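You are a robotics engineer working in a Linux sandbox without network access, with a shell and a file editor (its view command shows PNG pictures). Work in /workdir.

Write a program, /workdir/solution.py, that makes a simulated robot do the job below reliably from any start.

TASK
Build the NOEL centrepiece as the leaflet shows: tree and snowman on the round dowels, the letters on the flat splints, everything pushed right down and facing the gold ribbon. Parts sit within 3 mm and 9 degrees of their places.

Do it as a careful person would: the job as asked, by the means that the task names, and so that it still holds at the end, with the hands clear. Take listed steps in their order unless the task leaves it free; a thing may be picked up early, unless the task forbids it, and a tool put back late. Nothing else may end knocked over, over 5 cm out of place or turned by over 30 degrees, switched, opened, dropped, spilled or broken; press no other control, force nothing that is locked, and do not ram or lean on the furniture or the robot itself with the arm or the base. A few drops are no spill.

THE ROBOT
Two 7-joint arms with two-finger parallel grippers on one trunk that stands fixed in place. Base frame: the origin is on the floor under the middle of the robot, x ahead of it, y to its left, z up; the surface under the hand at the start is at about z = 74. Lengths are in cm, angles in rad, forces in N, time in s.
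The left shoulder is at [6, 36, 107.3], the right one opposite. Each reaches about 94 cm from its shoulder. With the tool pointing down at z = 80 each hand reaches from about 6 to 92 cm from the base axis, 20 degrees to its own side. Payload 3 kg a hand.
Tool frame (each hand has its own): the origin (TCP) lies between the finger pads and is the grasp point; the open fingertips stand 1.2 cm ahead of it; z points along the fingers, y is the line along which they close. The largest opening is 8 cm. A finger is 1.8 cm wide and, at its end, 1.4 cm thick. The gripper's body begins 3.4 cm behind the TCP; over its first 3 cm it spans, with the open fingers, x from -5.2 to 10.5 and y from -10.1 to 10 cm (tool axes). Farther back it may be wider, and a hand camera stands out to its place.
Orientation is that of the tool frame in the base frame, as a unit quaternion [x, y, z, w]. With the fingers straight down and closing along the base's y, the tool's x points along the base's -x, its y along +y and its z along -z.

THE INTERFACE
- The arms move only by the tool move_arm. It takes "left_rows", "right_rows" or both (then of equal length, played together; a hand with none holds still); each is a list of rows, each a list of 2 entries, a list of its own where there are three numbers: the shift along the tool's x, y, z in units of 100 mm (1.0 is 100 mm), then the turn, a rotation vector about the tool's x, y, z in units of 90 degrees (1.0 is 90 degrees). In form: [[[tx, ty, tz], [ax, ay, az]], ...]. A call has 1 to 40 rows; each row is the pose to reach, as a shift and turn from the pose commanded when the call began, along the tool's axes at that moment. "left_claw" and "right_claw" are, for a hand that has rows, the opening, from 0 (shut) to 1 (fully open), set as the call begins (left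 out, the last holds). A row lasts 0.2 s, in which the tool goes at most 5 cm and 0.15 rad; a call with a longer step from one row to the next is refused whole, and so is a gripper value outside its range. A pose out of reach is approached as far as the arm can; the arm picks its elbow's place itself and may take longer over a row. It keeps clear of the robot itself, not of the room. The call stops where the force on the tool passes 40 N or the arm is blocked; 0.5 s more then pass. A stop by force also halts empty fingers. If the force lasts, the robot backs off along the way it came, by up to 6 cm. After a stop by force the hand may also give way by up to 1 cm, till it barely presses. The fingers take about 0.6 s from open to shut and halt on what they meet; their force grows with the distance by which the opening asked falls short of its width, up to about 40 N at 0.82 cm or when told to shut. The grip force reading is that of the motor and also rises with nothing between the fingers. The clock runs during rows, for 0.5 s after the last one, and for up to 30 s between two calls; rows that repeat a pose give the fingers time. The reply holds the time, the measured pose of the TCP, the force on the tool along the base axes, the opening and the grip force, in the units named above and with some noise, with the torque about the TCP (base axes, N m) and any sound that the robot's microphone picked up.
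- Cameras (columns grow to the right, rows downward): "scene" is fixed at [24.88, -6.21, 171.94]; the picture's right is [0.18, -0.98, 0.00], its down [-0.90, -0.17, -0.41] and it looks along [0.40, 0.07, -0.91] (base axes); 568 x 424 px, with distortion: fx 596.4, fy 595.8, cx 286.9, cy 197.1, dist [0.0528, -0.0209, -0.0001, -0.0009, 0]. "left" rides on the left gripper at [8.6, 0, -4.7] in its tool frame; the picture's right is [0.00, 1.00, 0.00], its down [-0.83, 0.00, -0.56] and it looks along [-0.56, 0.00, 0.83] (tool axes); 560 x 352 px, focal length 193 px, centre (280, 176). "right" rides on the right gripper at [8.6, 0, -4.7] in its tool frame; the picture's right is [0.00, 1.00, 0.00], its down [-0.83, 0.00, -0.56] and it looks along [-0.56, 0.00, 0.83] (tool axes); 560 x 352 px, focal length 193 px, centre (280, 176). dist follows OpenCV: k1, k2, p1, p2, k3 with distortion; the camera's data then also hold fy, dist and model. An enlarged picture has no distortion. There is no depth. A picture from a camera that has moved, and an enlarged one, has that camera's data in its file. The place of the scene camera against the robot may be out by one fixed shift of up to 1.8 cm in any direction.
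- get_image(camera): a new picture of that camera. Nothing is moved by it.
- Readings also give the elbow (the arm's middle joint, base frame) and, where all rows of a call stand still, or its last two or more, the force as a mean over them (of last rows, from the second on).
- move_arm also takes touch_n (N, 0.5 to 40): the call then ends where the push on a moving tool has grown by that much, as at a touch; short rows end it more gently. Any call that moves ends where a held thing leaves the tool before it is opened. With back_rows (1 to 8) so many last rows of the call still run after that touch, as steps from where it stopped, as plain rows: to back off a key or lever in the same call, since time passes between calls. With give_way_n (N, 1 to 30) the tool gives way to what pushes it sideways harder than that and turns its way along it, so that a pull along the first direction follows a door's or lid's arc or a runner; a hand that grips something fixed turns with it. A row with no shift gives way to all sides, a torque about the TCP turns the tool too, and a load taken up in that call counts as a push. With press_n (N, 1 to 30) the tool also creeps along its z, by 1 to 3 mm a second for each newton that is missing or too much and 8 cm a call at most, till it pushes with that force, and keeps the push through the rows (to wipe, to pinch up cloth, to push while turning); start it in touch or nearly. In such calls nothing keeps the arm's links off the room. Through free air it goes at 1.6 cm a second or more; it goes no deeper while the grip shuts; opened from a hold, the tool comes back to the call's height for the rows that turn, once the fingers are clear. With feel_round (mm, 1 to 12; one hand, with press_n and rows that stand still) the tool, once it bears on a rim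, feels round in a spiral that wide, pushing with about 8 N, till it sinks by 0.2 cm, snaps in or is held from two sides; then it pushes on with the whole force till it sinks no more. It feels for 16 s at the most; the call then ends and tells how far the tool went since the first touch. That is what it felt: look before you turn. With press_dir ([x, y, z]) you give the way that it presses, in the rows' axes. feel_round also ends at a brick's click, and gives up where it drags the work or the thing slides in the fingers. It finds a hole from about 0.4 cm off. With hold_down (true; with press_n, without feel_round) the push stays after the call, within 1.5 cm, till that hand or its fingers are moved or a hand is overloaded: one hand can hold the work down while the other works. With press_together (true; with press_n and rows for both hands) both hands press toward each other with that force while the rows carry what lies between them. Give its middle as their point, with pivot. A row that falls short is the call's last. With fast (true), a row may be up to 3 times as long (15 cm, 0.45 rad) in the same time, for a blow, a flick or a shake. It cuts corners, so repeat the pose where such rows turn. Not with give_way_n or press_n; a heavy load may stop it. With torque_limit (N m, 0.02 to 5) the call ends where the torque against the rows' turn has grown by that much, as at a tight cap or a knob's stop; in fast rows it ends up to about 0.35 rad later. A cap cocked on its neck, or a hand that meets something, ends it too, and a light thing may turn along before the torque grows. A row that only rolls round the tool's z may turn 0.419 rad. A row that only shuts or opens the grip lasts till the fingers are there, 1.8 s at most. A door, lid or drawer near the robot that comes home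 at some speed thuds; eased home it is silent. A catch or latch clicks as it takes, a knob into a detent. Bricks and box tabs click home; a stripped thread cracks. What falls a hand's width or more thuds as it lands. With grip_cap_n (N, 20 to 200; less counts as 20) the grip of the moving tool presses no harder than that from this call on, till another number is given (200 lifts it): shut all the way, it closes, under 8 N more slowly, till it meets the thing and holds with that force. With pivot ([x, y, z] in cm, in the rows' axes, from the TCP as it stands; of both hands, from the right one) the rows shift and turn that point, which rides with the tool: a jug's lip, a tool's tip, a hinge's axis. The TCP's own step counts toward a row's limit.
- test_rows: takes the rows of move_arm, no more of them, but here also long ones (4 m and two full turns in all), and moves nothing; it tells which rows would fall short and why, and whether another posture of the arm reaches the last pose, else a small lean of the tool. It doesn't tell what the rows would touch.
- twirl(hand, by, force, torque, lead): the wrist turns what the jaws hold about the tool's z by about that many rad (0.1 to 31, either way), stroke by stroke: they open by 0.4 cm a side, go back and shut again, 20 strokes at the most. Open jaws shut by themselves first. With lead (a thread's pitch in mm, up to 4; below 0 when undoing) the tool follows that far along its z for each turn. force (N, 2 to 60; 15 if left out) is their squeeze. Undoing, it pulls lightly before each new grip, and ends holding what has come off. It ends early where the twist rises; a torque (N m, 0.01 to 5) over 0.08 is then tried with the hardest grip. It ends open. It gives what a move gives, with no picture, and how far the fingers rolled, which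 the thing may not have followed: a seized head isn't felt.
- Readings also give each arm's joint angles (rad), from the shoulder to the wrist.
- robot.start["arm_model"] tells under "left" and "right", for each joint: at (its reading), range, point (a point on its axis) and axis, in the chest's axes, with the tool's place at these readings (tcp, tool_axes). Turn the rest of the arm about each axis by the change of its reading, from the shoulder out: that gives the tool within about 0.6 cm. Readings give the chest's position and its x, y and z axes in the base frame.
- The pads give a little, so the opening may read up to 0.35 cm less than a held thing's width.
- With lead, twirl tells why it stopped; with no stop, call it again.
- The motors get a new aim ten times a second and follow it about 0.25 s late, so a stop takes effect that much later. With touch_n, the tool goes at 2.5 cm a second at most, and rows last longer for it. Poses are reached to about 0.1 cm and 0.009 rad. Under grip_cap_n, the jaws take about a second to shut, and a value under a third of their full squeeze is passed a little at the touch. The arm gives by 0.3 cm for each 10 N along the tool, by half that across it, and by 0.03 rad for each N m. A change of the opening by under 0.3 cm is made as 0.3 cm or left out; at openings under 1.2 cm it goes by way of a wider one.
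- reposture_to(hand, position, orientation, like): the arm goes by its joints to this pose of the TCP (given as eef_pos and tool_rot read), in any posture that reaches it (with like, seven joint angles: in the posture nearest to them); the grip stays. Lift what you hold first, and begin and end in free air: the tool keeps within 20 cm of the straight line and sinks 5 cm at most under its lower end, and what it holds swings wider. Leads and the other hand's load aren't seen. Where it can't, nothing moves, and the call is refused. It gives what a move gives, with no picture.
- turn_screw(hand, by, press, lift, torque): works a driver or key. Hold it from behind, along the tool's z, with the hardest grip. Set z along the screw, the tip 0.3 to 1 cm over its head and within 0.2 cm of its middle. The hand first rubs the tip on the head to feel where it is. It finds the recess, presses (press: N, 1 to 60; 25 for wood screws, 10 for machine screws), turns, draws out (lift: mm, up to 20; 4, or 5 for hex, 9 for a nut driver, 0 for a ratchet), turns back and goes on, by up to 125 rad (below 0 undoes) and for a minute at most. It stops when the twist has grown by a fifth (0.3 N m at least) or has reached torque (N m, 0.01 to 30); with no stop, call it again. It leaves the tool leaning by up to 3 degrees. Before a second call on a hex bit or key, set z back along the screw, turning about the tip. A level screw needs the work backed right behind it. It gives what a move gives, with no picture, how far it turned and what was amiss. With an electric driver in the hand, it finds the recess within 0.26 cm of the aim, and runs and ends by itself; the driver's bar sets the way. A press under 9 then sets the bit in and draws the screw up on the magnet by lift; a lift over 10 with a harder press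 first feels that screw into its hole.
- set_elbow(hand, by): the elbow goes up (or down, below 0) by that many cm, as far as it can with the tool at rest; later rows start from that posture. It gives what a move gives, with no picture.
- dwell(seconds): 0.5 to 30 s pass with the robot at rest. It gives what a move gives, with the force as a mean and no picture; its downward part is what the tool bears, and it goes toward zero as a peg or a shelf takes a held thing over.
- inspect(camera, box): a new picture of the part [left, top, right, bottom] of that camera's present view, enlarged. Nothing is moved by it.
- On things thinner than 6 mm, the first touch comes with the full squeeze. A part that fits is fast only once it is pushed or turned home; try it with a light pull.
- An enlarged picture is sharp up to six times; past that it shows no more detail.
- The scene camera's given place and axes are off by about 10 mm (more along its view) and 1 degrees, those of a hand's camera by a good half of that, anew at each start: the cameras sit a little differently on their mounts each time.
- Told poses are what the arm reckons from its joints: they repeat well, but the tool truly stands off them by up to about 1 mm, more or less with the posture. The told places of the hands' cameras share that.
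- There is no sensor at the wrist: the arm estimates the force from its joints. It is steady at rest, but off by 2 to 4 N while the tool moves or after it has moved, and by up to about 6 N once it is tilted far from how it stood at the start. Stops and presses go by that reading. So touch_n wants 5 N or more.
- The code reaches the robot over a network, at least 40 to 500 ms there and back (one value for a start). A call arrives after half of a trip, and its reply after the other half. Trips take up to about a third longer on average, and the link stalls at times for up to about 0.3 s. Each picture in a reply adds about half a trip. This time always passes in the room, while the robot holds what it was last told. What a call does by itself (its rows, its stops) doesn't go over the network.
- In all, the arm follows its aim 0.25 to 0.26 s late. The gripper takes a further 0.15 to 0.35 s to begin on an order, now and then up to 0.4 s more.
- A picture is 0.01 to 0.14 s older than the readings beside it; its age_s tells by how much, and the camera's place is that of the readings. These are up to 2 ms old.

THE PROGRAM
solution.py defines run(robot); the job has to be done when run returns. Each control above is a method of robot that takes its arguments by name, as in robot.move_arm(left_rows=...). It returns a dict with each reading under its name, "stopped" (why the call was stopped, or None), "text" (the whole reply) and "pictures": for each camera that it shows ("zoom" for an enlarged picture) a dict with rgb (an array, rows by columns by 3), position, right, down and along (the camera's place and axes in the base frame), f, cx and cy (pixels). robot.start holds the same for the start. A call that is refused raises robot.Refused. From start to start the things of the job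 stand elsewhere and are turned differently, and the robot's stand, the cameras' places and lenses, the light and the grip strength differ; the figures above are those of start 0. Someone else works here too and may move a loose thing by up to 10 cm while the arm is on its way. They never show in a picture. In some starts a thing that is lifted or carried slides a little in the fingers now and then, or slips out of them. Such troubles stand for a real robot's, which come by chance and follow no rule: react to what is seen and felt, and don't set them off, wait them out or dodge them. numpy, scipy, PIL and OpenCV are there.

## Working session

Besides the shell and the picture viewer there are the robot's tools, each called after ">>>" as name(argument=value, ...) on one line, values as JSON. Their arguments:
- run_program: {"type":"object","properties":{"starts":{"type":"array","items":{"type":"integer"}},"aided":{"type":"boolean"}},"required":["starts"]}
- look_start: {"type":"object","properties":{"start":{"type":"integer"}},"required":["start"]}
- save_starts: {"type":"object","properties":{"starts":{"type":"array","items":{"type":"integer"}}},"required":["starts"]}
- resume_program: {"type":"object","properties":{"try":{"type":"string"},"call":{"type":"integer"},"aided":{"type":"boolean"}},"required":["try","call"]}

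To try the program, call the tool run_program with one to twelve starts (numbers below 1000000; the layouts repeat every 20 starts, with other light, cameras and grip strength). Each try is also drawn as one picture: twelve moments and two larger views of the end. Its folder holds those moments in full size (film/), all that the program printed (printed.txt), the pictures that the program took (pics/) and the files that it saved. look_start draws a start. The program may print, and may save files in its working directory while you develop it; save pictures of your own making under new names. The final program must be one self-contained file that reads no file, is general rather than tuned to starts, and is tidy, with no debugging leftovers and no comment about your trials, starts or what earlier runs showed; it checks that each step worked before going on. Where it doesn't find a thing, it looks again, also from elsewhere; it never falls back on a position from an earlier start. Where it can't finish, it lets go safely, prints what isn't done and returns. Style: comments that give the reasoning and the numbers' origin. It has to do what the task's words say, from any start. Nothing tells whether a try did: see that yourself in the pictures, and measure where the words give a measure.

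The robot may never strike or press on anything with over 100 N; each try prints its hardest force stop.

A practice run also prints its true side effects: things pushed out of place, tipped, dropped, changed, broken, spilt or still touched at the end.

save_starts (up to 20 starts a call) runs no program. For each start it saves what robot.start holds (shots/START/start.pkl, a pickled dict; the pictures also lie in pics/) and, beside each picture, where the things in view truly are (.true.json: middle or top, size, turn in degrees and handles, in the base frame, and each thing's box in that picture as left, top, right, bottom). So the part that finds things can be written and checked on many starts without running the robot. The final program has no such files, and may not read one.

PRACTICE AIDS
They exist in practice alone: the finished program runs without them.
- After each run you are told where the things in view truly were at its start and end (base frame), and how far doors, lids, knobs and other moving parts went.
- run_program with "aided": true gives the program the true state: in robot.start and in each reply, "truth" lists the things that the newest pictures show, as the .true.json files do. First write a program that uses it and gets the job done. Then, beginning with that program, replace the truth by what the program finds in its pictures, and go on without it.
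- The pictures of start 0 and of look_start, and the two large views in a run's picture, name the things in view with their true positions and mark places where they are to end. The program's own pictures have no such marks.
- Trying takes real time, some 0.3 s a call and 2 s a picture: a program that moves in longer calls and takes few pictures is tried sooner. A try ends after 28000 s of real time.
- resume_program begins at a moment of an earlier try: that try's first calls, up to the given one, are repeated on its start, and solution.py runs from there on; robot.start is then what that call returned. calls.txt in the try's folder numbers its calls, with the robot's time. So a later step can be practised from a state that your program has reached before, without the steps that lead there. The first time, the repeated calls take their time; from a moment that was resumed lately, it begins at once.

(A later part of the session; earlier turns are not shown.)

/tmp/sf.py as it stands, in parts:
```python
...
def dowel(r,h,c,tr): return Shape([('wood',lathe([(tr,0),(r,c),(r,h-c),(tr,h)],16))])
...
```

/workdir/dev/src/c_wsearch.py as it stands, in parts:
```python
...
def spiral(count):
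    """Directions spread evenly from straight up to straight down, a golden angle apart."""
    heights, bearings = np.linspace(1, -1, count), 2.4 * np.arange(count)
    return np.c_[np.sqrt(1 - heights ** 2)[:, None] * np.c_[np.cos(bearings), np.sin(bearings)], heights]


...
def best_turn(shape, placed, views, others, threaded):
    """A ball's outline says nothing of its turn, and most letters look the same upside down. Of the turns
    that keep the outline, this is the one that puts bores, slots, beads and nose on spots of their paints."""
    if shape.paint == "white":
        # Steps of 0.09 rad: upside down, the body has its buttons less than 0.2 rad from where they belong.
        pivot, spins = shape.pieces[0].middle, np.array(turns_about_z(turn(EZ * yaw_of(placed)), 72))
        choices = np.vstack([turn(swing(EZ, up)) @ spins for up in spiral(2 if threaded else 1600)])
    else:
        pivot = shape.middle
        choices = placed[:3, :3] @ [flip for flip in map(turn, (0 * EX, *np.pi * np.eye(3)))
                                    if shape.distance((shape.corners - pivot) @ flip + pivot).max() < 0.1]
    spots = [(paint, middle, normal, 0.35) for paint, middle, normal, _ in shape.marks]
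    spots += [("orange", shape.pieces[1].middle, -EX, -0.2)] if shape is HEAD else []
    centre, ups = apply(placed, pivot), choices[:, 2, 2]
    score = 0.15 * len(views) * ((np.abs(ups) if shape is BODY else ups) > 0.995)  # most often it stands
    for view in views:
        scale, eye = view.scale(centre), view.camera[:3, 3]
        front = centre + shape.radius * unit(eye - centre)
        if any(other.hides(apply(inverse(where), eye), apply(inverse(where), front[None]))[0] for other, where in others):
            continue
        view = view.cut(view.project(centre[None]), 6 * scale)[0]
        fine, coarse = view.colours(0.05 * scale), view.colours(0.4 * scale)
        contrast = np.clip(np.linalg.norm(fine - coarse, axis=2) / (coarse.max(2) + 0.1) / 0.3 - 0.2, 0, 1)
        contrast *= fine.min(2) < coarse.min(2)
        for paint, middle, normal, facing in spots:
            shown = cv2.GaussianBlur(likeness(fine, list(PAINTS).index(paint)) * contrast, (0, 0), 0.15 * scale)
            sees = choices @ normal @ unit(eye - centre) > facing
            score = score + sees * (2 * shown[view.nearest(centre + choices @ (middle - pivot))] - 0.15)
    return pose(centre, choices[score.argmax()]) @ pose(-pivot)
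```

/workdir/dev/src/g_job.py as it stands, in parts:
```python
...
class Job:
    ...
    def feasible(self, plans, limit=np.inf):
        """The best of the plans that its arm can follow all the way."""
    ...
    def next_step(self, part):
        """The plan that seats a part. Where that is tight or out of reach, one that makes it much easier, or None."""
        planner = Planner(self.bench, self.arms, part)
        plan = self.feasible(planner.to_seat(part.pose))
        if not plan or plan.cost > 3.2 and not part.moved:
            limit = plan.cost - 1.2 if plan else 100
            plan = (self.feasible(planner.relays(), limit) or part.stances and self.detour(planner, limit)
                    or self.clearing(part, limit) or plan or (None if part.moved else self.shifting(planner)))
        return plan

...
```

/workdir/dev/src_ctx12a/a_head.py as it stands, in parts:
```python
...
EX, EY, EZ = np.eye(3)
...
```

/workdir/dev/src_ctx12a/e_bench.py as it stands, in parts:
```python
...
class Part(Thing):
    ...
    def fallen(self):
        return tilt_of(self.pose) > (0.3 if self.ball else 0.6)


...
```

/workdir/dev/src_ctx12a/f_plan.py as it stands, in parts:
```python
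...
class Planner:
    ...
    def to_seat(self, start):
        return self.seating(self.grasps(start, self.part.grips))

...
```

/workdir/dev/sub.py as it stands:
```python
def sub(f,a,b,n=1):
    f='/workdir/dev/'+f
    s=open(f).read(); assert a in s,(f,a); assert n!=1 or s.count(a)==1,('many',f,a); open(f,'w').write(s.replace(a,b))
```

```bash
cd /workdir/dev; cat > e.py <<'EOF'
from sub import sub
sub('src/c_wsearch.py','for up in spiral(2 if threaded else 1600)])','for up in ([EZ] if threaded else spiral(1600))])')
sub('src/g_job.py','''        plan = self.feasible(planner.to_seat(part.pose))
        if not plan or plan.cost > 3.2''','''        # A ball has to stand before it is sure which way up it is, and it won't come off without its dowel.
        plan = None if part.ball and part.fallen() else self.feasible(planner.to_seat(part.pose))
        if not plan or plan.cost > 3.2''')
EOF
python3 e.py; for s in 79 80 78; do ./lg.sh 051_start$s | grep -B8 -A40 "MISHAP" | grep -v "hand w\|untwist\|close\|let go" | cut -c1-190 | head -40; echo; done
```

```text
1164 == BUILD 15 the L
1165 PICK the L right cost 1.32 w 1.6 open 3.0 at [0. 1.4 5.2] from [42.3 -21.8 77.9] yaw 36 to [37.2 -9.1 77.6] yaw -180 lean [0. -12.] rise 0.00
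1173 STOP row 3 (right hand): the held thing left the tool [] [43.2, -22.82, 80.38] [1.8, 2.0, 0.8]
1194 sight [-0.02 -0.09 0.07] [163] sc 0.92 d [-0.13 -0.04 0.08] r [-0.1 -0.2 0.2] n1
1199 MISHAP in_hand it is not in the hand
1199 MISHAP insert it is not in the hand
1199 MISHAP step it is not in the hand
1233 find: missing [] found [('the L', [42.2, -21.8, 78.0], 0)] cpu 9
1247 study the L (array([42.2, -21.8, 78. ]), 'up', array([0., 0., 1.]), 'yaw -144') [165] sc 0.97 d [-0.01 0.02 0.02] r [-0.1 -0.1 0.2] n5
1248 PICK the L right cost 1.32 w 1.6 open 3.0 at [0. 1.4 5.2] from [42.2 -21.8 78. ] yaw 36 to [37.2 -9.1 77.6] yaw -180 lean [0. -12.] rise 0.00
1256 STOP row 4 (right hand): the held thing left the tool [] [43.15, -22.82, 80.41] [2.0, 1.1, 2.3]
1277 sight [-0.02 -0.09 0.07] [170] sc 0.92 d [0. -0.01 -0. ] r [-0.1 0. 0.1] n1
1286 sink 0.55 True foot [0.13 0.02 0.14]
1289 sink 1.1 True foot [0.09 -0.05 0.12]
1302 examine the L (array([0.05, -0.11, 0.02]), 'yaw 0.4 tilt 0.2') [175] sc 0.96 seen 82
1302 == BUILD 16 the O
1303 PICK the O right cost 0.89 w 2.0 open 3.4 at [0. -0.8 5.6] from [50.9 -31. 77.9] yaw 45 to [37.2 2.5 77.6] yaw 90 lean [12. 0.] rise 0.00
1311 STOP row 2 (right hand): the held thing left the tool [] [50.37, -31.62, 80.68] [0.2, 2.7, 0.6]
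1337 sight [-0.02 -0.08 0.1 ] [180] sc 0.82 d [-0.02 -0.03 0. ] r [-0.2 -0.1 -0.1] n1
1346 sink 0.55 True foot [0.08 -0.15 0.15]
1349 sink 1.1 True foot [0.05 0. 0.14]
1362 examine the O (array([0.07, -0.06, 0.05]), 'yaw 0.2 tilt 0.1') [185] sc 0.97 seen 95
1362 == BUILD 17 the E
1366 PICK the E left cost 1.71 w 2.0 open 3.4 at [0. 1.4 5.6] from [32.1 -36.4 77.9] yaw -104 to [37.2 -3.5 77.6] yaw -90 lean [-12. -0.] rise 0.00
1374 STOP row 1 (left hand): the held thing left the tool [] [32.42, -34.99, 80.74] [0.0, 0.7, 0.3]
1384 STOP row 2 (left hand): the held thing left the tool [] [32.41, -34.97, 81.3] [-0.2, -0.4, -0.8]
1395 STOP row 5 (left hand): the held thing left the tool [] [33.13, -2.16, 91.34] [0.0, -1.0, 0.3]

991 sink 1.1 True foot [0.02 0.01 0.35]
1004 examine the L (array([0.06, -0. , -0.01]), 'yaw 0.1 tilt 0.1') [154] sc 0.94 seen 67
1004 == BUILD 16 the O
1005 PICK the O right cost 1.12 w 2.0 open 3.4 at [0. 0.8 5.6] from [56.4 -25.3 78. ] yaw 90 to [57.2 -2.4 77.7] yaw 90 lean [12. -0.] rise 0.00
1028 MISHAP in_hand it is not in the hand
1028 MISHAP pick it is not in the hand
1028 MISHAP pick it is not in the hand
1028 MISHAP step it is not in the hand
1062 find: missing [] found [('the O', [56.2, -25.3, 78.0], 0)] cpu 8
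1074 study the O (array([56.2, -25.3, 78. ]), 'up', array([0., 0., 1.]), 'yaw -179') [159] sc 0.92 d [-0.03 -0.04 0.02] r [-0. -0.1 0.1] n5
1075 PICK the O right cost 1.12 w 2.0 open 3.4 at [0. 0.8 5.6] from [56.2 -25.3 78. ] yaw 91 to [57.2 -2.4 77.7] yaw 90 lean [12. -0.] rise 0.00
1083 STOP row 3 (right hand): the held thing left the tool [] [56.17, -26.27, 80.78] [-1.4, 0.1, 0.6]
1106 sight [0.01 0.08 -0.06] [164] sc 0.86 d [-0.03 0.06 -0.01] r [0.1 -0.2 -0.1] n1
1115 sink 0.55 True foot [-0. -0.13 0.12]
1118 sink 1.1 True foot [-0.04 -0.01 0.09]
1133 examine the O (array([0.03, 0.15, 0.01]), 'yaw 179.9 tilt 0.2') [169] sc 0.97 seen 97
1133 == BUILD 17 the E
1137 PICK the E right cost 0.74 w 2.0 open 3.4 at [0. 0. 5.6] from [55.3 -33.6 78. ] yaw 61 to [54.9 -34. 74.9] yaw -45 lean [0. -0.] rise 0.00
1181 study the E (array([55. , -34.1, 78. ]), 'up', array([0., 0., 1.]), 'yaw 45') [175] sc 0.95 d [0.08 -0.11 -0.01] r [0. -0.1 -0.2] n5
1182 PICK the E right cost 1.09 w 2.0 open 3.4 at [0. 1.4 5.6] from [55. -34.1 78. ] yaw 135 to [57.2 -8.4 77.7] yaw 90 lean [0. -0.] rise 0.00
1213 sight [0.01 0.08 -0.02] [180] sc 0.87 d [-0.04 0.1 -0.02] r [0.1 -0.1 0.4] n1
1222 sink 0.55 True foot [-0. -0.03 0.09]
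1225 sink 1.1 True foot [-0.01 -0.04 0.12]
1240 examine the E (array([0.05, 0.16, 0. ]), 'yaw -0.1 tilt 0.2') [185] sc 0.97 seen 92
1240 == BUILD 2 the largest tier
1251 examine the largest tier (array([0.03, 0.13, 0.08]), 'yaw -54.4 tilt 0.2') [186] sc 0.96 seen 43
1251 == BUILD 3 the large tier

642 sink 0.55 True foot [0.04 0.02 0.13]
671 examine the head (array([-0.04, 0.01, 0.09]), 'yaw -0.3 tilt 0.2') [90] sc 0.89 seen 68
671 == BUILD 9 the hat
672 PICK the hat right cost 0.97 w 2.2 open 3.6 at [0. 0. 1.4] from [62.1 -36.9 75.9] yaw 30 to [48.3 -12.2 85.7] yaw 75 lean [0. -0.] rise 0.00
679 refit the hat False [92] sc 0.05 d [0.12 -0.18 0.01] r [0.2 0. 0.8] n1
679 MISHAP pick it has moved
679 MISHAP pick it has moved
679 MISHAP step it has moved
707 find: missing [] found [('the hat', [54.8, -39.6, 75.9], 0)] cpu 5
719 study the hat (array([54.8, -39.7, 76. ]), 'up', array([0., 0., 1.]), 'yaw 92') [94] sc 0.89 d [-0.02 -0.01 0.1 ] r [-0. -0.2 2.5] n1
720 PICK the hat right cost 1.06 w 2.2 open 3.6 at [0. 0. 1.4] from [54.8 -39.7 76. ] yaw 137 to [48.3 -12.2 85.7] yaw 60 lean [10. -6.] rise 0.00
744 sight [-0.02 0.07 0.07] [99] sc 0.89 d [0.01 0.12 0.02] r [0.3 0. -0. ] n1
753 sink 0.55 True foot [0.06 0.04 0.19]
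756 sink 0.8000000000000007 True foot [-0.01 -0.02 0.08]
771 examine the hat (array([0. , -0.1 , 0.06]), 'yaw 16.3 tilt 0.5') [104] sc 0.91 seen 67
771 == BUILD 10 the O's splint
774 PICK the O's splint left cost 1.02 w 0.3 open 1.7 at [0. 0. 3.] from [39.3 26.7 76.4] yaw -90 to [42.1 -2.4 75.6] yaw -90 lean [12. 0.] rise 0.35
798 sight [0.12 -0.1 0. ]
807 sink 0.55 True foot [-0.05 -0.08 0.02]
810 sink 0.8 True foot [-0.02 -0.02 -0.06]
823 examine the O's splint (array([0.12, -0.03, -0.03]), 'yaw 177.0 tilt 0.6') [113] sc 0.92 seen 10
823 == BUILD 11 the N's splint
824 PICK the N's splint left cost 2.04 w 0.3 open 1.7 at [0. 0. 3.] from [39.3 24.1 76.4] yaw -90 to [42.1 5.6 75.6] yaw -90 lean [-24. -0.] rise 0.48
847 sight [0.13 0. 0. ]
856 sink 0.55 True foot [0.04 -0.07 0.16]
```

```bash
cd /workdir/dev; cat src/a_head.py src/d_arm.py src/d_hand.py
```

```text
"""Builds the NOEL centrepiece in the leaflet's order."""
import contextlib
import copy
import itertools
from collections import namedtuple

import cv2
import numpy as np
from scipy import linalg, ndimage
from scipy.optimize import least_squares
from scipy.spatial import ConvexHull, KDTree
from scipy.spatial.transform import Rotation

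# ---------------------------------------------------------------- geometry
# Lengths are in cm. A pose is a 4 x 4 matrix.

EX, EY, EZ = np.eye(3)


def unit(v):
    return np.asarray(v, float) / max(np.linalg.norm(v), 1e-12)


def turn(rotvec):
    return Rotation.from_rotvec(np.asarray(rotvec, float)).as_matrix()


def rotvec_of(matrix):
    return Rotation.from_matrix(matrix[:3, :3]).as_rotvec()


def pose(place=(0, 0, 0), axes=None):
    result = np.eye(4)
    result[:3, 3] = place
    if axes is not None:
        result[:3, :3] = axes
    return result


def squared(p):
    """The pose with its axes made square again, after rounding or many products."""
    return pose(p[:3, 3], turn(rotvec_of(p)))


def inverse(p):
    return pose(-p[:3, :3].T @ p[:3, 3], p[:3, :3].T)


def apply(p, points):
    return np.asarray(points, float) @ p[:3, :3].T + p[:3, 3]


def shifted(p, shift):
    return pose(p[:3, 3] + np.asarray(shift, float), p[:3, :3])


def at_height(p, z):
    return shifted(p, EZ * (z - p[2, 3]))


def wrap(angle):
    return (angle + np.pi) % (2 * np.pi) - np.pi


def swing(a, b):
    """The shortest turn, as a rotation vector, that takes direction a to direction b."""
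    axis = np.cross(a, b)
    if np.linalg.norm(axis) < 1e-9:
        axis = np.cross(a, EX if abs(a[0]) < 0.9 else EY) * 1e-9
    return unit(axis) * np.arctan2(np.linalg.norm(axis), np.dot(a, b))


def tilt_of(p):
    """How far a part's own z leans from upright."""
    return np.arccos(np.clip(p[2, 2], -1, 1))


def yaw_of(p):
    """A part's turn about the vertical, once its lean is taken out."""
    upright = turn(swing(p[:3, 2], EZ)) @ p[:3, :3]
    return np.arctan2(upright[1, 0], upright[0, 0])


def gap(a, b):
    """The distance and the angle between two poses."""
    return np.linalg.norm(a[:3, 3] - b[:3, 3]), np.linalg.norm(rotvec_of(a[:3, :3] @ b[:3, :3].T))
# ---------------------------------------------------------------- the arms

DOWN = np.diag([-1.0, 1.0, -1.0])  # fingers straight down, closing along the base's y
# A hand camera in its tool frame, from the robot's data. Columns: right, down, along.
MOUNT = pose((8.58, 0, -4.63), np.array([[0, 1, 0], [-0.8268, 0, -0.5625], [-0.5625, 0, 0.8268]]).T)
CAMERA_F, CAMERA_SIZE = 193.4, (560, 352)
FULL_OPENING, MOST_ROWS = 8.0, 40
STEEPEST = 1.1  # leaning further at the table, the hand would bring the forearm down among the things
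UNTWISTED = [0, -0.8, 0, 2.65, 0, 1.3, 0]  # joint angles with the hand pointing down near the shoulder

Load = namedtuple("Load", "part grip pose")  # what a hand holds, how, and its pose in the tool frame


class Mishap(Exception):
    """A step did not go as planned."""


def tool_pose(place, yaw=0.0, lean=(0, 0, 0)):
    """The tool pointing down, turned by yaw about the vertical, then leaned by a rotation vector."""
    return pose(place, turn(lean) @ turn(EZ * yaw) @ DOWN)


def yaw_and_lean(tool):
    lean = swing(-EZ, tool[:3, 2])
    flat = turn(-lean) @ tool[:3, :3] @ DOWN
    return np.arctan2(flat[1, 0], flat[0, 0]), lean


class Arm:
    """One arm with its camera. Rows are relative to the commanded pose, which no reading
    gives, so that pose is tracked here as the aim."""

    def __init__(self, robot, name, both):
        self.robot, self.name, self.both = robot, name, both
        self.side = 1 if name == "left" else -1
        self.shoulder = np.array([6.0, 36.0 * self.side, 107.3])
        self.mount, self.gains = MOUNT, np.ones(3)  # the camera's true mount and white, once calibrated
        self.trim = np.eye(4)  # from the TCP's reading to the TCP that goes with the camera's told place
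        self.load = None
        self.read(robot.start)
        self.aim = self.measured

    def read(self, reply):
        axes = Rotation.from_quat(reply[self.name + "_tool_rot"]).as_matrix()
        self.measured = pose(reply[self.name + "_eef_pos"], axes) @ self.trim
        self.joints = np.array(reply[self.name + "_joint angles"])
        self.force = np.array(reply[self.name + "_contact_force"])
        self.width, self.squeeze = reply[self.name + "_gripper_width"], reply[self.name + "_grasp_force"]

    def wrist_yaw(self, tool):
        """The tool's yaw, unwrapped to what the last joint can reach, and the margin to that
        joint's stops. The joint reads about the yaw less the bearing from the shoulder, and
        runs from -3.65 to 2.08 rad (mirrored in the two arms)."""
        away = tool[:3, 3] - self.shoulder
        middle = np.arctan2(away[1], away[0]) - self.side * 0.785
        off = wrap(yaw_and_lean(tool)[0] - middle)
        return middle + off, 2.86 - abs(off)

    def stretch(self, tool):
        """How far the wrist is from the shoulder. By the arm's model it lies 21 cm behind the TCP
        and 8.8 cm off the tool's axis, on the arm's side."""
        away = apply(tool, EZ * -21) - self.shoulder
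        return np.hypot(away @ tool[:3, 2], np.linalg.norm(np.cross(away, tool[:3, 2])) - 8.8)

    def strain(self, tool, steepest=STEEPEST, leeway=0.5):
        """A cost for leaning the tool and for nearing a joint's stop. The elbow is straight at a stretch
        of 72 cm and shut at 21; there the arm swings into a posture that reaches less."""
        margin, lean, stretch = self.wrist_yaw(tool)[1], np.arccos(np.clip(-tool[2, 2], -1, 1)), self.stretch(tool)
        if margin < 0.1 or lean > steepest or not 23 < stretch < 70:
            return np.inf
        return (2 * max(leeway - margin, 0) - 0.02 * margin + 0.1 * max(stretch - 60, 28 - stretch, 0) + 0.01 * stretch
                + 1.5 * lean ** 2)

    def between(self, start, goals, step=4.0, turn_step=0.13):
        """Poses on straight lines from start through the goals, turning the way round that the wrist allows."""
        poses = []
        for a, b in zip([start, *goals], goals):
            ends = np.array([(*p[:3, 3], self.wrist_yaw(p)[0], *yaw_and_lean(p)[1]) for p in (a, b)])
            change = ends[1] - ends[0]
            angle = abs(change[3]) + np.linalg.norm(change[4:])
            count = int(np.ceil(max(np.linalg.norm(change[:3]) / step, angle / turn_step, 1e-6)))
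            poses += [tool_pose(v[:3], v[3], v[4:]) for v in np.linspace(*ends, count + 1)[1:]]
        return poses

    def rows(self, poses):
        rows, turned = [], np.zeros(3)
        for step in (self.trim @ inverse(self.aim) @ p @ inverse(self.trim) for p in poses):
            # Past half a turn, the rotation vector has to run on rather than flip.
            short = rotvec_of(step)
            turned = min((short, short - 2 * np.pi * unit(short)), key=lambda v: np.linalg.norm(v - turned))
            rows.append([list(step[:3, 3] / 10), list(turned / (np.pi / 2))])
        return {self.name + "_rows": rows}

    def reaches(self, *goals):
        """Whether the arm can follow straight lines through the goals."""
        if min(map(self.stretch, self.between(self.aim, goals, 3, 0.3))) < min(22.5, self.stretch(self.aim)):
            return False
        try:
            return "fall short" not in self.robot.test_rows(**self.rows(self.between(self.aim, goals, 20, 0.7)))["text"]
        except self.robot.Refused:
            return False

    def twist(self):
        """Where the upper arm passes the vertical, the joints at its two ends wind up against each other,
        by up to about 0.8 rad; a long lean does that to the forearm. Wound up, they meet their stops early."""
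        return np.abs(self.joints[[2, 4]]).max()

    def untwist(self, goal):
        """Goes to a pose in free air by the joints, with the elbow up."""
        told = goal @ inverse(self.trim)
        try:
            reply = self.robot.reposture_to(hand=self.name, position=list(told[:3, 3]), like=UNTWISTED,
                                            orientation=list(Rotation.from_matrix(told[:3, :3]).as_quat()))
        except self.robot.Refused:
            return
        for arm in self.both:
            arm.read(reply)
            arm.aim = arm.measured

    def play(self, poses, **options):
        """One call through the poses. Returns why it stopped, or None."""
        try:
            reply = self.robot.move_arm(**self.rows(poses), **options)
        except self.robot.Refused as refusal:
            raise Mishap(f"a move was refused ({refusal})")
        for arm in self.both:
            arm.read(reply)
            # After a stop, and at rest in free air, the commanded pose is the measured one.
            if reply["stopped"] or gap(poses[0], poses[-1])[0] > 2 and "touch_n" not in options:
                arm.aim = arm.measured
            elif arm is self:
                arm.aim = poses[-1]
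        distance, angle = gap(poses[-1], self.measured)
        return reply["stopped"] or ("the arm fell short" if distance > 1 or angle > 0.05 else None)

    def attempt(self, *goals, step=4.0, opening=None, **options):
        """Moves along straight lines through the goals. Returns why it stopped, or None."""
        if opening is not None:
            options[self.name + "_claw"] = float(opening / FULL_OPENING)
        poses = [*self.between(self.aim, goals, step), goals[-1]]  # the repeat lets it settle
        alarms = 0
        while poses:
            why = self.play(poses[:MOST_ROWS], **options)
            if not why:
                poses = poses[MOST_ROWS:]
            elif "left the tool" in why and alarms < 3 and (not self.load or self.holds()):
                # Foam that settles in the jaws is reported as lost, too: go on from here.
                nearest = np.argmin([np.dot(gap(self.aim, p), (1, 10)) for p in poses[:MOST_ROWS]])
                poses, alarms = self.between(self.aim, [*poses[nearest + 1:], poses[-1]], step), alarms + 1
            else:
                return why
        return None

    def move(self, *goals, **options):
        why = self.attempt(*goals, **options)
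        if why:
            raise Mishap(why)

    def wait(self):
        self.read(self.robot.dwell(seconds=0.5))

    def claw(self, opening, cap=200, rest=2):
        """Sets the fingers, which start up to 0.75 s late and take up to 1 s. Returns whether they
        came to rest for that many half seconds: on foam they overshoot and may hunt."""
        self.play([self.aim] * 4, **{self.name + "_claw": float(opening / FULL_OPENING)}, grip_cap_n=cap)
        widths = [self.width]
        for _ in range(3 * rest):
            self.wait()
            widths.append(self.width)
            if len(widths) > rest and np.ptp(widths[-rest - 1:]) < 0.08:
                return True
        return False

    def close(self, opening, width):
        """Closes on a width to an opening, or shut. Returns whether the fingers came to rest."""
        # Closing, they may stop 1.5 mm past their aim; opening, they don't. So a slight squash is reached from below.
        if 0 < width - opening < 0.2:
            self.claw(opening - 0.35)
        # Only the wooden sticks are under 1 cm. With the full squeeze, a jam is felt before they slip.
        return self.claw(opening, rest=5) if opening else self.claw(0, cap=200 if width < 1 else 20)

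    def holds(self):
        """Whether the fingers press on something. Empty, they read under 0.3 N unless they are shut."""
        for _ in range(3):
            if self.squeeze > 0.6 and self.width > 0.08:
                return True
            self.wait()
        return False

    def view(self, reply, camera):
        """The view in a reply. Hand and eye have to agree, so the readings are trimmed to it."""
        view = View(reply["pictures"][camera], self)
        change = inverse(self.measured) @ view.tool
        self.trim, self.aim, self.measured = squared(self.trim @ change), squared(self.aim @ change), view.tool
        return view

    def picture(self, points=None):
        """A picture, enlarged to the given points if there are any."""
        if points is None:
            return self.view(self.robot.get_image(camera=self.name), self.name)
        seen = apply(inverse(self.measured @ self.mount), points)
        size = np.array(CAMERA_SIZE, float)
        pixels = np.clip(CAMERA_F * seen[:, :2] / np.maximum(seen[:, 2:], 1) + size / 2, 0, size)
        low, high = pixels.min(0), pixels.max(0)
        half = size / 2 * np.clip(((high - low) / size).max(), 1 / 6, 1)  # sharp up to six times
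        middle = np.clip((low + high) / 2, half, size - half)
        window = [int(round(v)) for v in (*(middle - half), *(middle + half))]
        return self.view(self.robot.inspect(camera=self.name, box=window), "zoom")

    def panorama(self):
        """The camera's whole view at twice the size, from its four quarters."""
        width, height = CAMERA_SIZE[0] // 2, CAMERA_SIZE[1] // 2
        quarters = [self.robot.inspect(camera=self.name, box=[x, y, x + width, y + height])["pictures"]["zoom"]
                    for y in (0, height) for x in (0, width)]
        return View({**quarters[0], "rgb": stitch([quarter["rgb"] for quarter in quarters])}, self)
# ---------------------------------------------------------------- room for the hand

# One finger in the tool frame, its pad's face on y = 0: the tip, then the shank that flares out behind.
FINGER = Shape([("white", box((-0.92, -0.03, -0.9), (0.92, 1.48, 1.2))),
                ("white", np.vstack([box((-0.95, 0.6, -0.9), (0.95, 1.48, -0.89)),
                                     box((-1.1, 1.6, -3.6), (1.1, 2.8, -2.3))]))], spacing=0.15)
PAD_MIDDLE = 0.3  # ahead of the TCP
# The rest of the hand as it shows in the other hand's camera, grown by 2 mm: the palm's front and
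# back, the box beside it, the camera's stalk, the camera and the wrist.
HAND_SKIN = np.vstack([Convex(corners).skin(spacing) for corners, spacing in (
    (box((-2.5, -10.4, -6), (2.5, 10.4, -3.2)), 0.5), (box((-3.2, -10.4, -11), (3.2, 10.4, -5.8)), 0.7),
    (box((-5.4, -1.8, -8.2), (-2.5, 1.8, -4.4)), 0.5), (box((2, -0.9, -9.2), (8, 0.9, -4.8)), 0.5),
    (box((7.1, -2, -8.2), (11.5, 2, -3.4)), 0.5), (lathe([(5.7, -10.8), (7, -28)], 16), 1.0))])


def in_the_way(view, shape):
    """What the hand puts between its camera and a shape: its fingers and what they hold."""
    things = [(FINGER, pose(EY * side * view.opening / 2, turn(EZ * np.pi * (side < 0)))) for side in (1, -1)]
    if view.load and view.load.part.shape is not shape:
        things.append((view.load.part.shape, view.load.pose))
    return [(thing, view.tool @ where) for thing, where in things]


def finger_points(*openings):
    """Points all over the fingers, at each of the openings."""
    return np.vstack([(FINGER.skin + EY * opening / 2) * (1, side, 1) for side in (1, -1) for opening in openings])


def hand_points(*openings):
    return np.vstack([HAND_SKIN, finger_points(*openings)])


class Relief:
    """How high things stand over each cell of the table. The hand always comes and leaves straight
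    down and up, so what is clear of this relief is clear on the way, too."""
    CELL, CORNER, SIZE = 0.125, np.array([10.0, -70.0]), np.array([880, 1120])

    def __init__(self, things, floor):
        heights = np.full(self.SIZE, floor, np.float32)
        for shape, placed in things:
            for piece in shape.pieces:
                corners = self.cells(apply(placed, piece.corners))
                window = tuple(map(slice, corners.min(0), corners.max(0) + 1))
                places = np.moveaxis(np.mgrid[window], 0, -1) * self.CELL + self.CORNER - placed[:2, 3]
                normals = piece.normals @ placed[:3, :3].T
                slopes = np.where(np.abs(normals[:, 2]) < 1e-6, 1e-6, normals[:, 2])
                levels = placed[2, 3] - (places @ normals[:, :2].T + piece.offsets) / slopes
                top, bottom = levels[..., slopes > 0].min(-1), levels[..., slopes < 0].max(-1)
                heights[window] = np.maximum(heights[window], np.where(top > bottom, top, floor))
        self.grown = {0: heights}

    def cells(self, points):
        return np.clip(np.rint((points[..., :2] - self.CORNER) / self.CELL).astype(int), 0, self.SIZE - 1)

    def heights(self, points, berth=0):
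        """The height of the highest thing within a berth of each point, seen from above."""
        if berth not in self.grown:
            size = 2 * round(berth / self.CELL) + 1
            self.grown[berth] = cv2.dilate(self.grown[0], cv2.getStructuringElement(cv2.MORPH_ELLIPSE, (size, size)))
        return self.grown[berth][tuple(self.cells(points).T)]

    def rise(self, points, berth):
        """How far points have to be raised to be clear by a berth; below 0 if they are clear."""
        return (self.heights(points, berth) - points[:, 2]).max()
```

```bash
cd /workdir/dev; grep -v "  test" ../runs/051_start79/log.txt | awk '$1>=1164 && $1<=1290' | cut -c1-200; grep -v "  test" ../runs/051_start80/log.txt | awk '$1>=1004 && $1<=1110' | cut -c1-200
```

```text
1164  1598   examine the N (array([ 0.03, -0.  ,  0.05]), 'yaw 0.0 tilt 0.1') [158] sc 0.98 seen 116
1164  1598 == BUILD 15 the L
1165  1598 PICK the L right cost 1.32 w 1.6 open 3.0 at [0.  1.4 5.2] from [ 42.3 -21.8  77.9] yaw 36 to [37.2 -9.1 77.6] yaw -180 lean [  0. -12.] rise 0.00 q [ 0.66  0.08  0.29  2.39 -0.04  0.67  0.
1169  1603    refit the L True [159] sc 0.99 seen 26 d [0.01 0.05 0.07] r [-0.1  0.   0.3] n1
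1172  1608    refit the L True [160] sc 0.96 seen 29 d [-0.02  0.01 -0.01] r [ 0.1 -0.2 -0. ] n1
1173  1610    STOP row 3 (right hand): the held thing left the tool [] [43.2, -22.82, 80.38] [1.8, 2.0, 0.8]
1181  1621    close 1.45 True 1.5 1.8
1182  1621    hand w 1.5 N 1.8 rel [ 0.01 -0.07  0.07] [ 0.1 -0.1  0.1] [161] sc 0.96 seen 25 n 1 z 80.43 F [1.9 2.  0.6]
1185  1626    hand w 0.85 N 39.5 rel [-0.03 -0.29  0.13] [0.4 0.1 0.5] [162] sc 0.95 seen 29 n 1 z 83.45 F [ 1.8  0.5 -0.9]
1194  1637    sight [-0.02 -0.09  0.07] [163] sc 0.92 seen 11 d [-0.13 -0.04  0.08] r [-0.1 -0.2  0.2] n1
1199  1643    hand w 1.45 N 0.0   n 0 z 88.27 F [0.9 0.1 0.5]
1199  1643   MISHAP in_hand it is not in the hand
1199  1643   MISHAP insert it is not in the hand
1199  1643   MISHAP step it is not in the hand
1233  1676 find: missing [] found [('the L', [42.2, -21.8, 78.0], 0)] cpu 9
1247  1710   study the L (array([ 42.2, -21.8,  78. ]), 'up', array([0., 0., 1.]), 'yaw -144') [165] sc 0.97 seen 126 d [-0.01  0.02  0.02] r [-0.1 -0.1  0.2] n5
1248  1710 PICK the L right cost 1.32 w 1.6 open 3.0 at [0.  1.4 5.2] from [ 42.2 -21.8  78. ] yaw 36 to [37.2 -9.1 77.6] yaw -180 lean [  0. -12.] rise 0.00 q [ 0.81 -0.01 -0.38  2.75  0.    0.41  1.
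1252  1717    refit the L True [166] sc 0.90 seen 27 d [0.   0.02 0.03] r [-0.1 -0.1 -0.1] n1
1255  1722    refit the L True [167] sc 0.94 seen 29 d [ 0.02  0.   -0.03] r [ 0.2 -0.2  0.1] n1
1256  1724    STOP row 4 (right hand): the held thing left the tool [] [43.15, -22.82, 80.41] [2.0, 1.1, 2.3]
1264  1735    close 1.45 True 1.5 1.8
1265  1735    hand w 1.5 N 1.8 rel [-0.05 -0.07  0.07] [0.  0.  0.3] [168] sc 0.96 seen 24 n 1 z 80.46 F [2.1 1.2 2. ]
1268  1739    hand w 1.5 N 2.4 rel [-0.05 -0.07  0.07] [-0.   0.2  0.5] [169] sc 0.95 seen 24 n 1 z 83.52 F [1.1 1.  0.2]
1277  1750    sight [-0.02 -0.09  0.07] [170] sc 0.92 seen 11 d [ 0.   -0.01 -0.  ] r [-0.1  0.   0.1] n1
1280  1753    hand w 1.48 N 1.3 rel [-0.1  -0.08  0.18] [ 0.   0.1 -0.1] [171] sc 0.96 seen 24 n 1 z 88.25 F [0.  0.1 0.2]
1282  1755    hand w 1.5 N 1.7 rel [-0.09 -0.06  0.16] [0.  0.1 0. ] [172] sc 0.90 seen 24 n 1 z 85.67 F [ 0.8 -0.4  1.2]
1286  1761    hand w 1.5 N 1.6 rel [-0.02 -0.07  0.08] [0. 0. 0.] [173] sc 0.57 seen 10 n 1 z 83.96 F [-0.6  0.1 -0.3]
1286  1761    sink 0.55 True foot [0.13 0.02 0.14]
1289  1764    hand w 1.5 N 1.8 rel [-0.02 -0.07  0.08] [0. 0. 0.] [174] sc 0.49 seen 2 n 1 z 83.23 F [ 1.1  1.2 -0.8]
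1289  1764    sink 1.1 True foot [ 0.09 -0.05  0.12]
1289  1764    let go w 1.5 1.8 F [ 1.1  1.2 -0.8] foot [ 0.09 -0.05  0.02]
1004  1291   examine the L (array([ 0.06, -0.  , -0.01]), 'yaw 0.1 tilt 0.1') [154] sc 0.94 seen 67
1004  1291 == BUILD 16 the O
1005  1291 PICK the O right cost 1.12 w 2.0 open 3.4 at [0.  0.8 5.6] from [ 56.4 -25.3  78. ] yaw 90 to [57.2 -2.4 77.7] yaw 90 lean [12. -0.] rise 0.00 q [ 0.2   0.18  0.15  2.32 -0.05  0.65  0.38]
1009  1297    refit the O True [155] sc 0.99 seen 21 d [-0.05 -0.01  0.02] r [-0.2 -0.3  0. ] n1
1012  1302    refit the O True [156] sc 0.95 seen 8 d [ 0.02  0.06 -0.01] r [ 0.1 -0.2 -0.1] n1
1022  1316    close 1.85 True 1.71 8.7
1023  1316    hand w 1.71 N 8.7 rel [ 0.05  0.   -0.  ] [0. 0. 0.] [157] sc 0.90 seen 7 n 1 z 80.82 F [-2.5  1.   0.2]
1028  1323    hand w 1.84 N 0.1   n 0 z 83.76 F [-0.8 -1.  -2.1]
1028  1323   MISHAP in_hand it is not in the hand
1028  1323   MISHAP pick it is not in the hand
1028  1323   MISHAP pick it is not in the hand
1028  1323   MISHAP step it is not in the hand
1062  1357 find: missing [] found [('the O', [56.2, -25.3, 78.0], 0)] cpu 8
1074  1388   study the O (array([ 56.2, -25.3,  78. ]), 'up', array([0., 0., 1.]), 'yaw -179') [159] sc 0.92 seen 118 d [-0.03 -0.04  0.02] r [-0.  -0.1  0.1] n5
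1075  1388 PICK the O right cost 1.12 w 2.0 open 3.4 at [0.  0.8 5.6] from [ 56.2 -25.3  78. ] yaw 91 to [57.2 -2.4 77.7] yaw 90 lean [12. -0.] rise 0.00 q [-0.04  0.27  0.28  2.35 -0.15  0.53  1.76]
1079  1396    refit the O True [160] sc 0.99 seen 21 d [-0.04 -0.01 -0.01] r [-0.1 -0.2 -0.1] n1
1082  1401    refit the O True [161] sc 0.92 seen 8 d [ 0.    0.07 -0.01] r [ 0.1 -0.4 -0.1] n1
1083  1403    STOP row 3 (right hand): the held thing left the tool [] [56.17, -26.27, 80.78] [-1.4, 0.1, 0.6]
1093  1417    close 1.85 True 1.99 6.1
1094  1417    hand w 1.99 N 6.1 rel [-0.06 -0.    0.09] [0. 0. 0.] [162] sc 0.86 seen 8 n 1 z 80.85 F [-1.3  0.1  0.7]
1097  1421    hand w 1.99 N 6.3 rel [-0.01  0.05  0.08] [0.1 0.2 0.3] [163] sc 0.99 seen 16 n 1 z 83.84 F [-0.5  1.1 -1.9]
1106  1429    sight [ 0.01  0.08 -0.06] [164] sc 0.86 seen 10 d [-0.03  0.06 -0.01] r [ 0.1 -0.2 -0.1] n1
1109  1431    hand w 1.99 N 6.4 rel [-0.01  0.06  0.11] [0.1 0.4 0.1] [165] sc 0.99 seen 16 n 1 z 96.19 F [-0.1  0.9  0.6]
```

```bash
cd /workdir/dev; ls; wc -l src/*.py; cat build.sh
```

```text
base0.py
base1.py
build.sh
cal0.py
check.py
drop.txt
e.py
evaldrag.py
evalfind.py
evalfit.py
evalfix.py
evalmem.py
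evalplan.py
evalpush.py
evalrefit.py
evalrelay.py
evalsearch.py
evalsq.py
evalstep.py
evaltwin.py
exp1.py
exp2.py
exp3.py
exp4.py
exp5.py
exp_base.py
hook_ball.py
hook_drop.py
hook_exp.py
hook_exp2.py
hook_flip.py
hook_foam.py
hook_let.py
hook_log.py
hook_meet.py
hook_survey.py
hook_t.py
hook_tip.py
lg.sh
lib.py
mont.py
resume.txt
shapefit.py
src
src_ctx10a
src_ctx11a
src_ctx12a
src_ctx4
src_ctx5
src_ctx6
src_ctx7a
src_ctx8a
src_ctx9a
stat_ball.py
stat_creep.py
stat_exam.py
stat_grip.py
stat_ins.py
stat_jump.py
stat_stick.py
sub.py
t.py
t1.py
t2.py
    86 src/a_head.py
   146 src/b_shape.py
    70 src/b_yparts.py
   192 src/c_view.py
   119 src/c_wsearch.py
   123 src/c_xplinth.py
   215 src/d_arm.py
    64 src/d_hand.py
   366 src/e_bench.py
   198 src/f_plan.py
   661 src/g_job.py
  2240 total
#!/bin/bash
# build.sh [hook.py ...]: concatenates the sources (and dev hooks) into solution.py
cd /workdir/dev
python3 - "$@" <<'PY'
import sys,glob
parts=[open(f).read().strip('\n') for f in sorted(glob.glob('src/*.py'))+sys.argv[1:]]
open('/workdir/solution.py','w').write('\n\n\n'.join(parts)+'\n')
PY
python3 -m py_compile /workdir/solution.py
```

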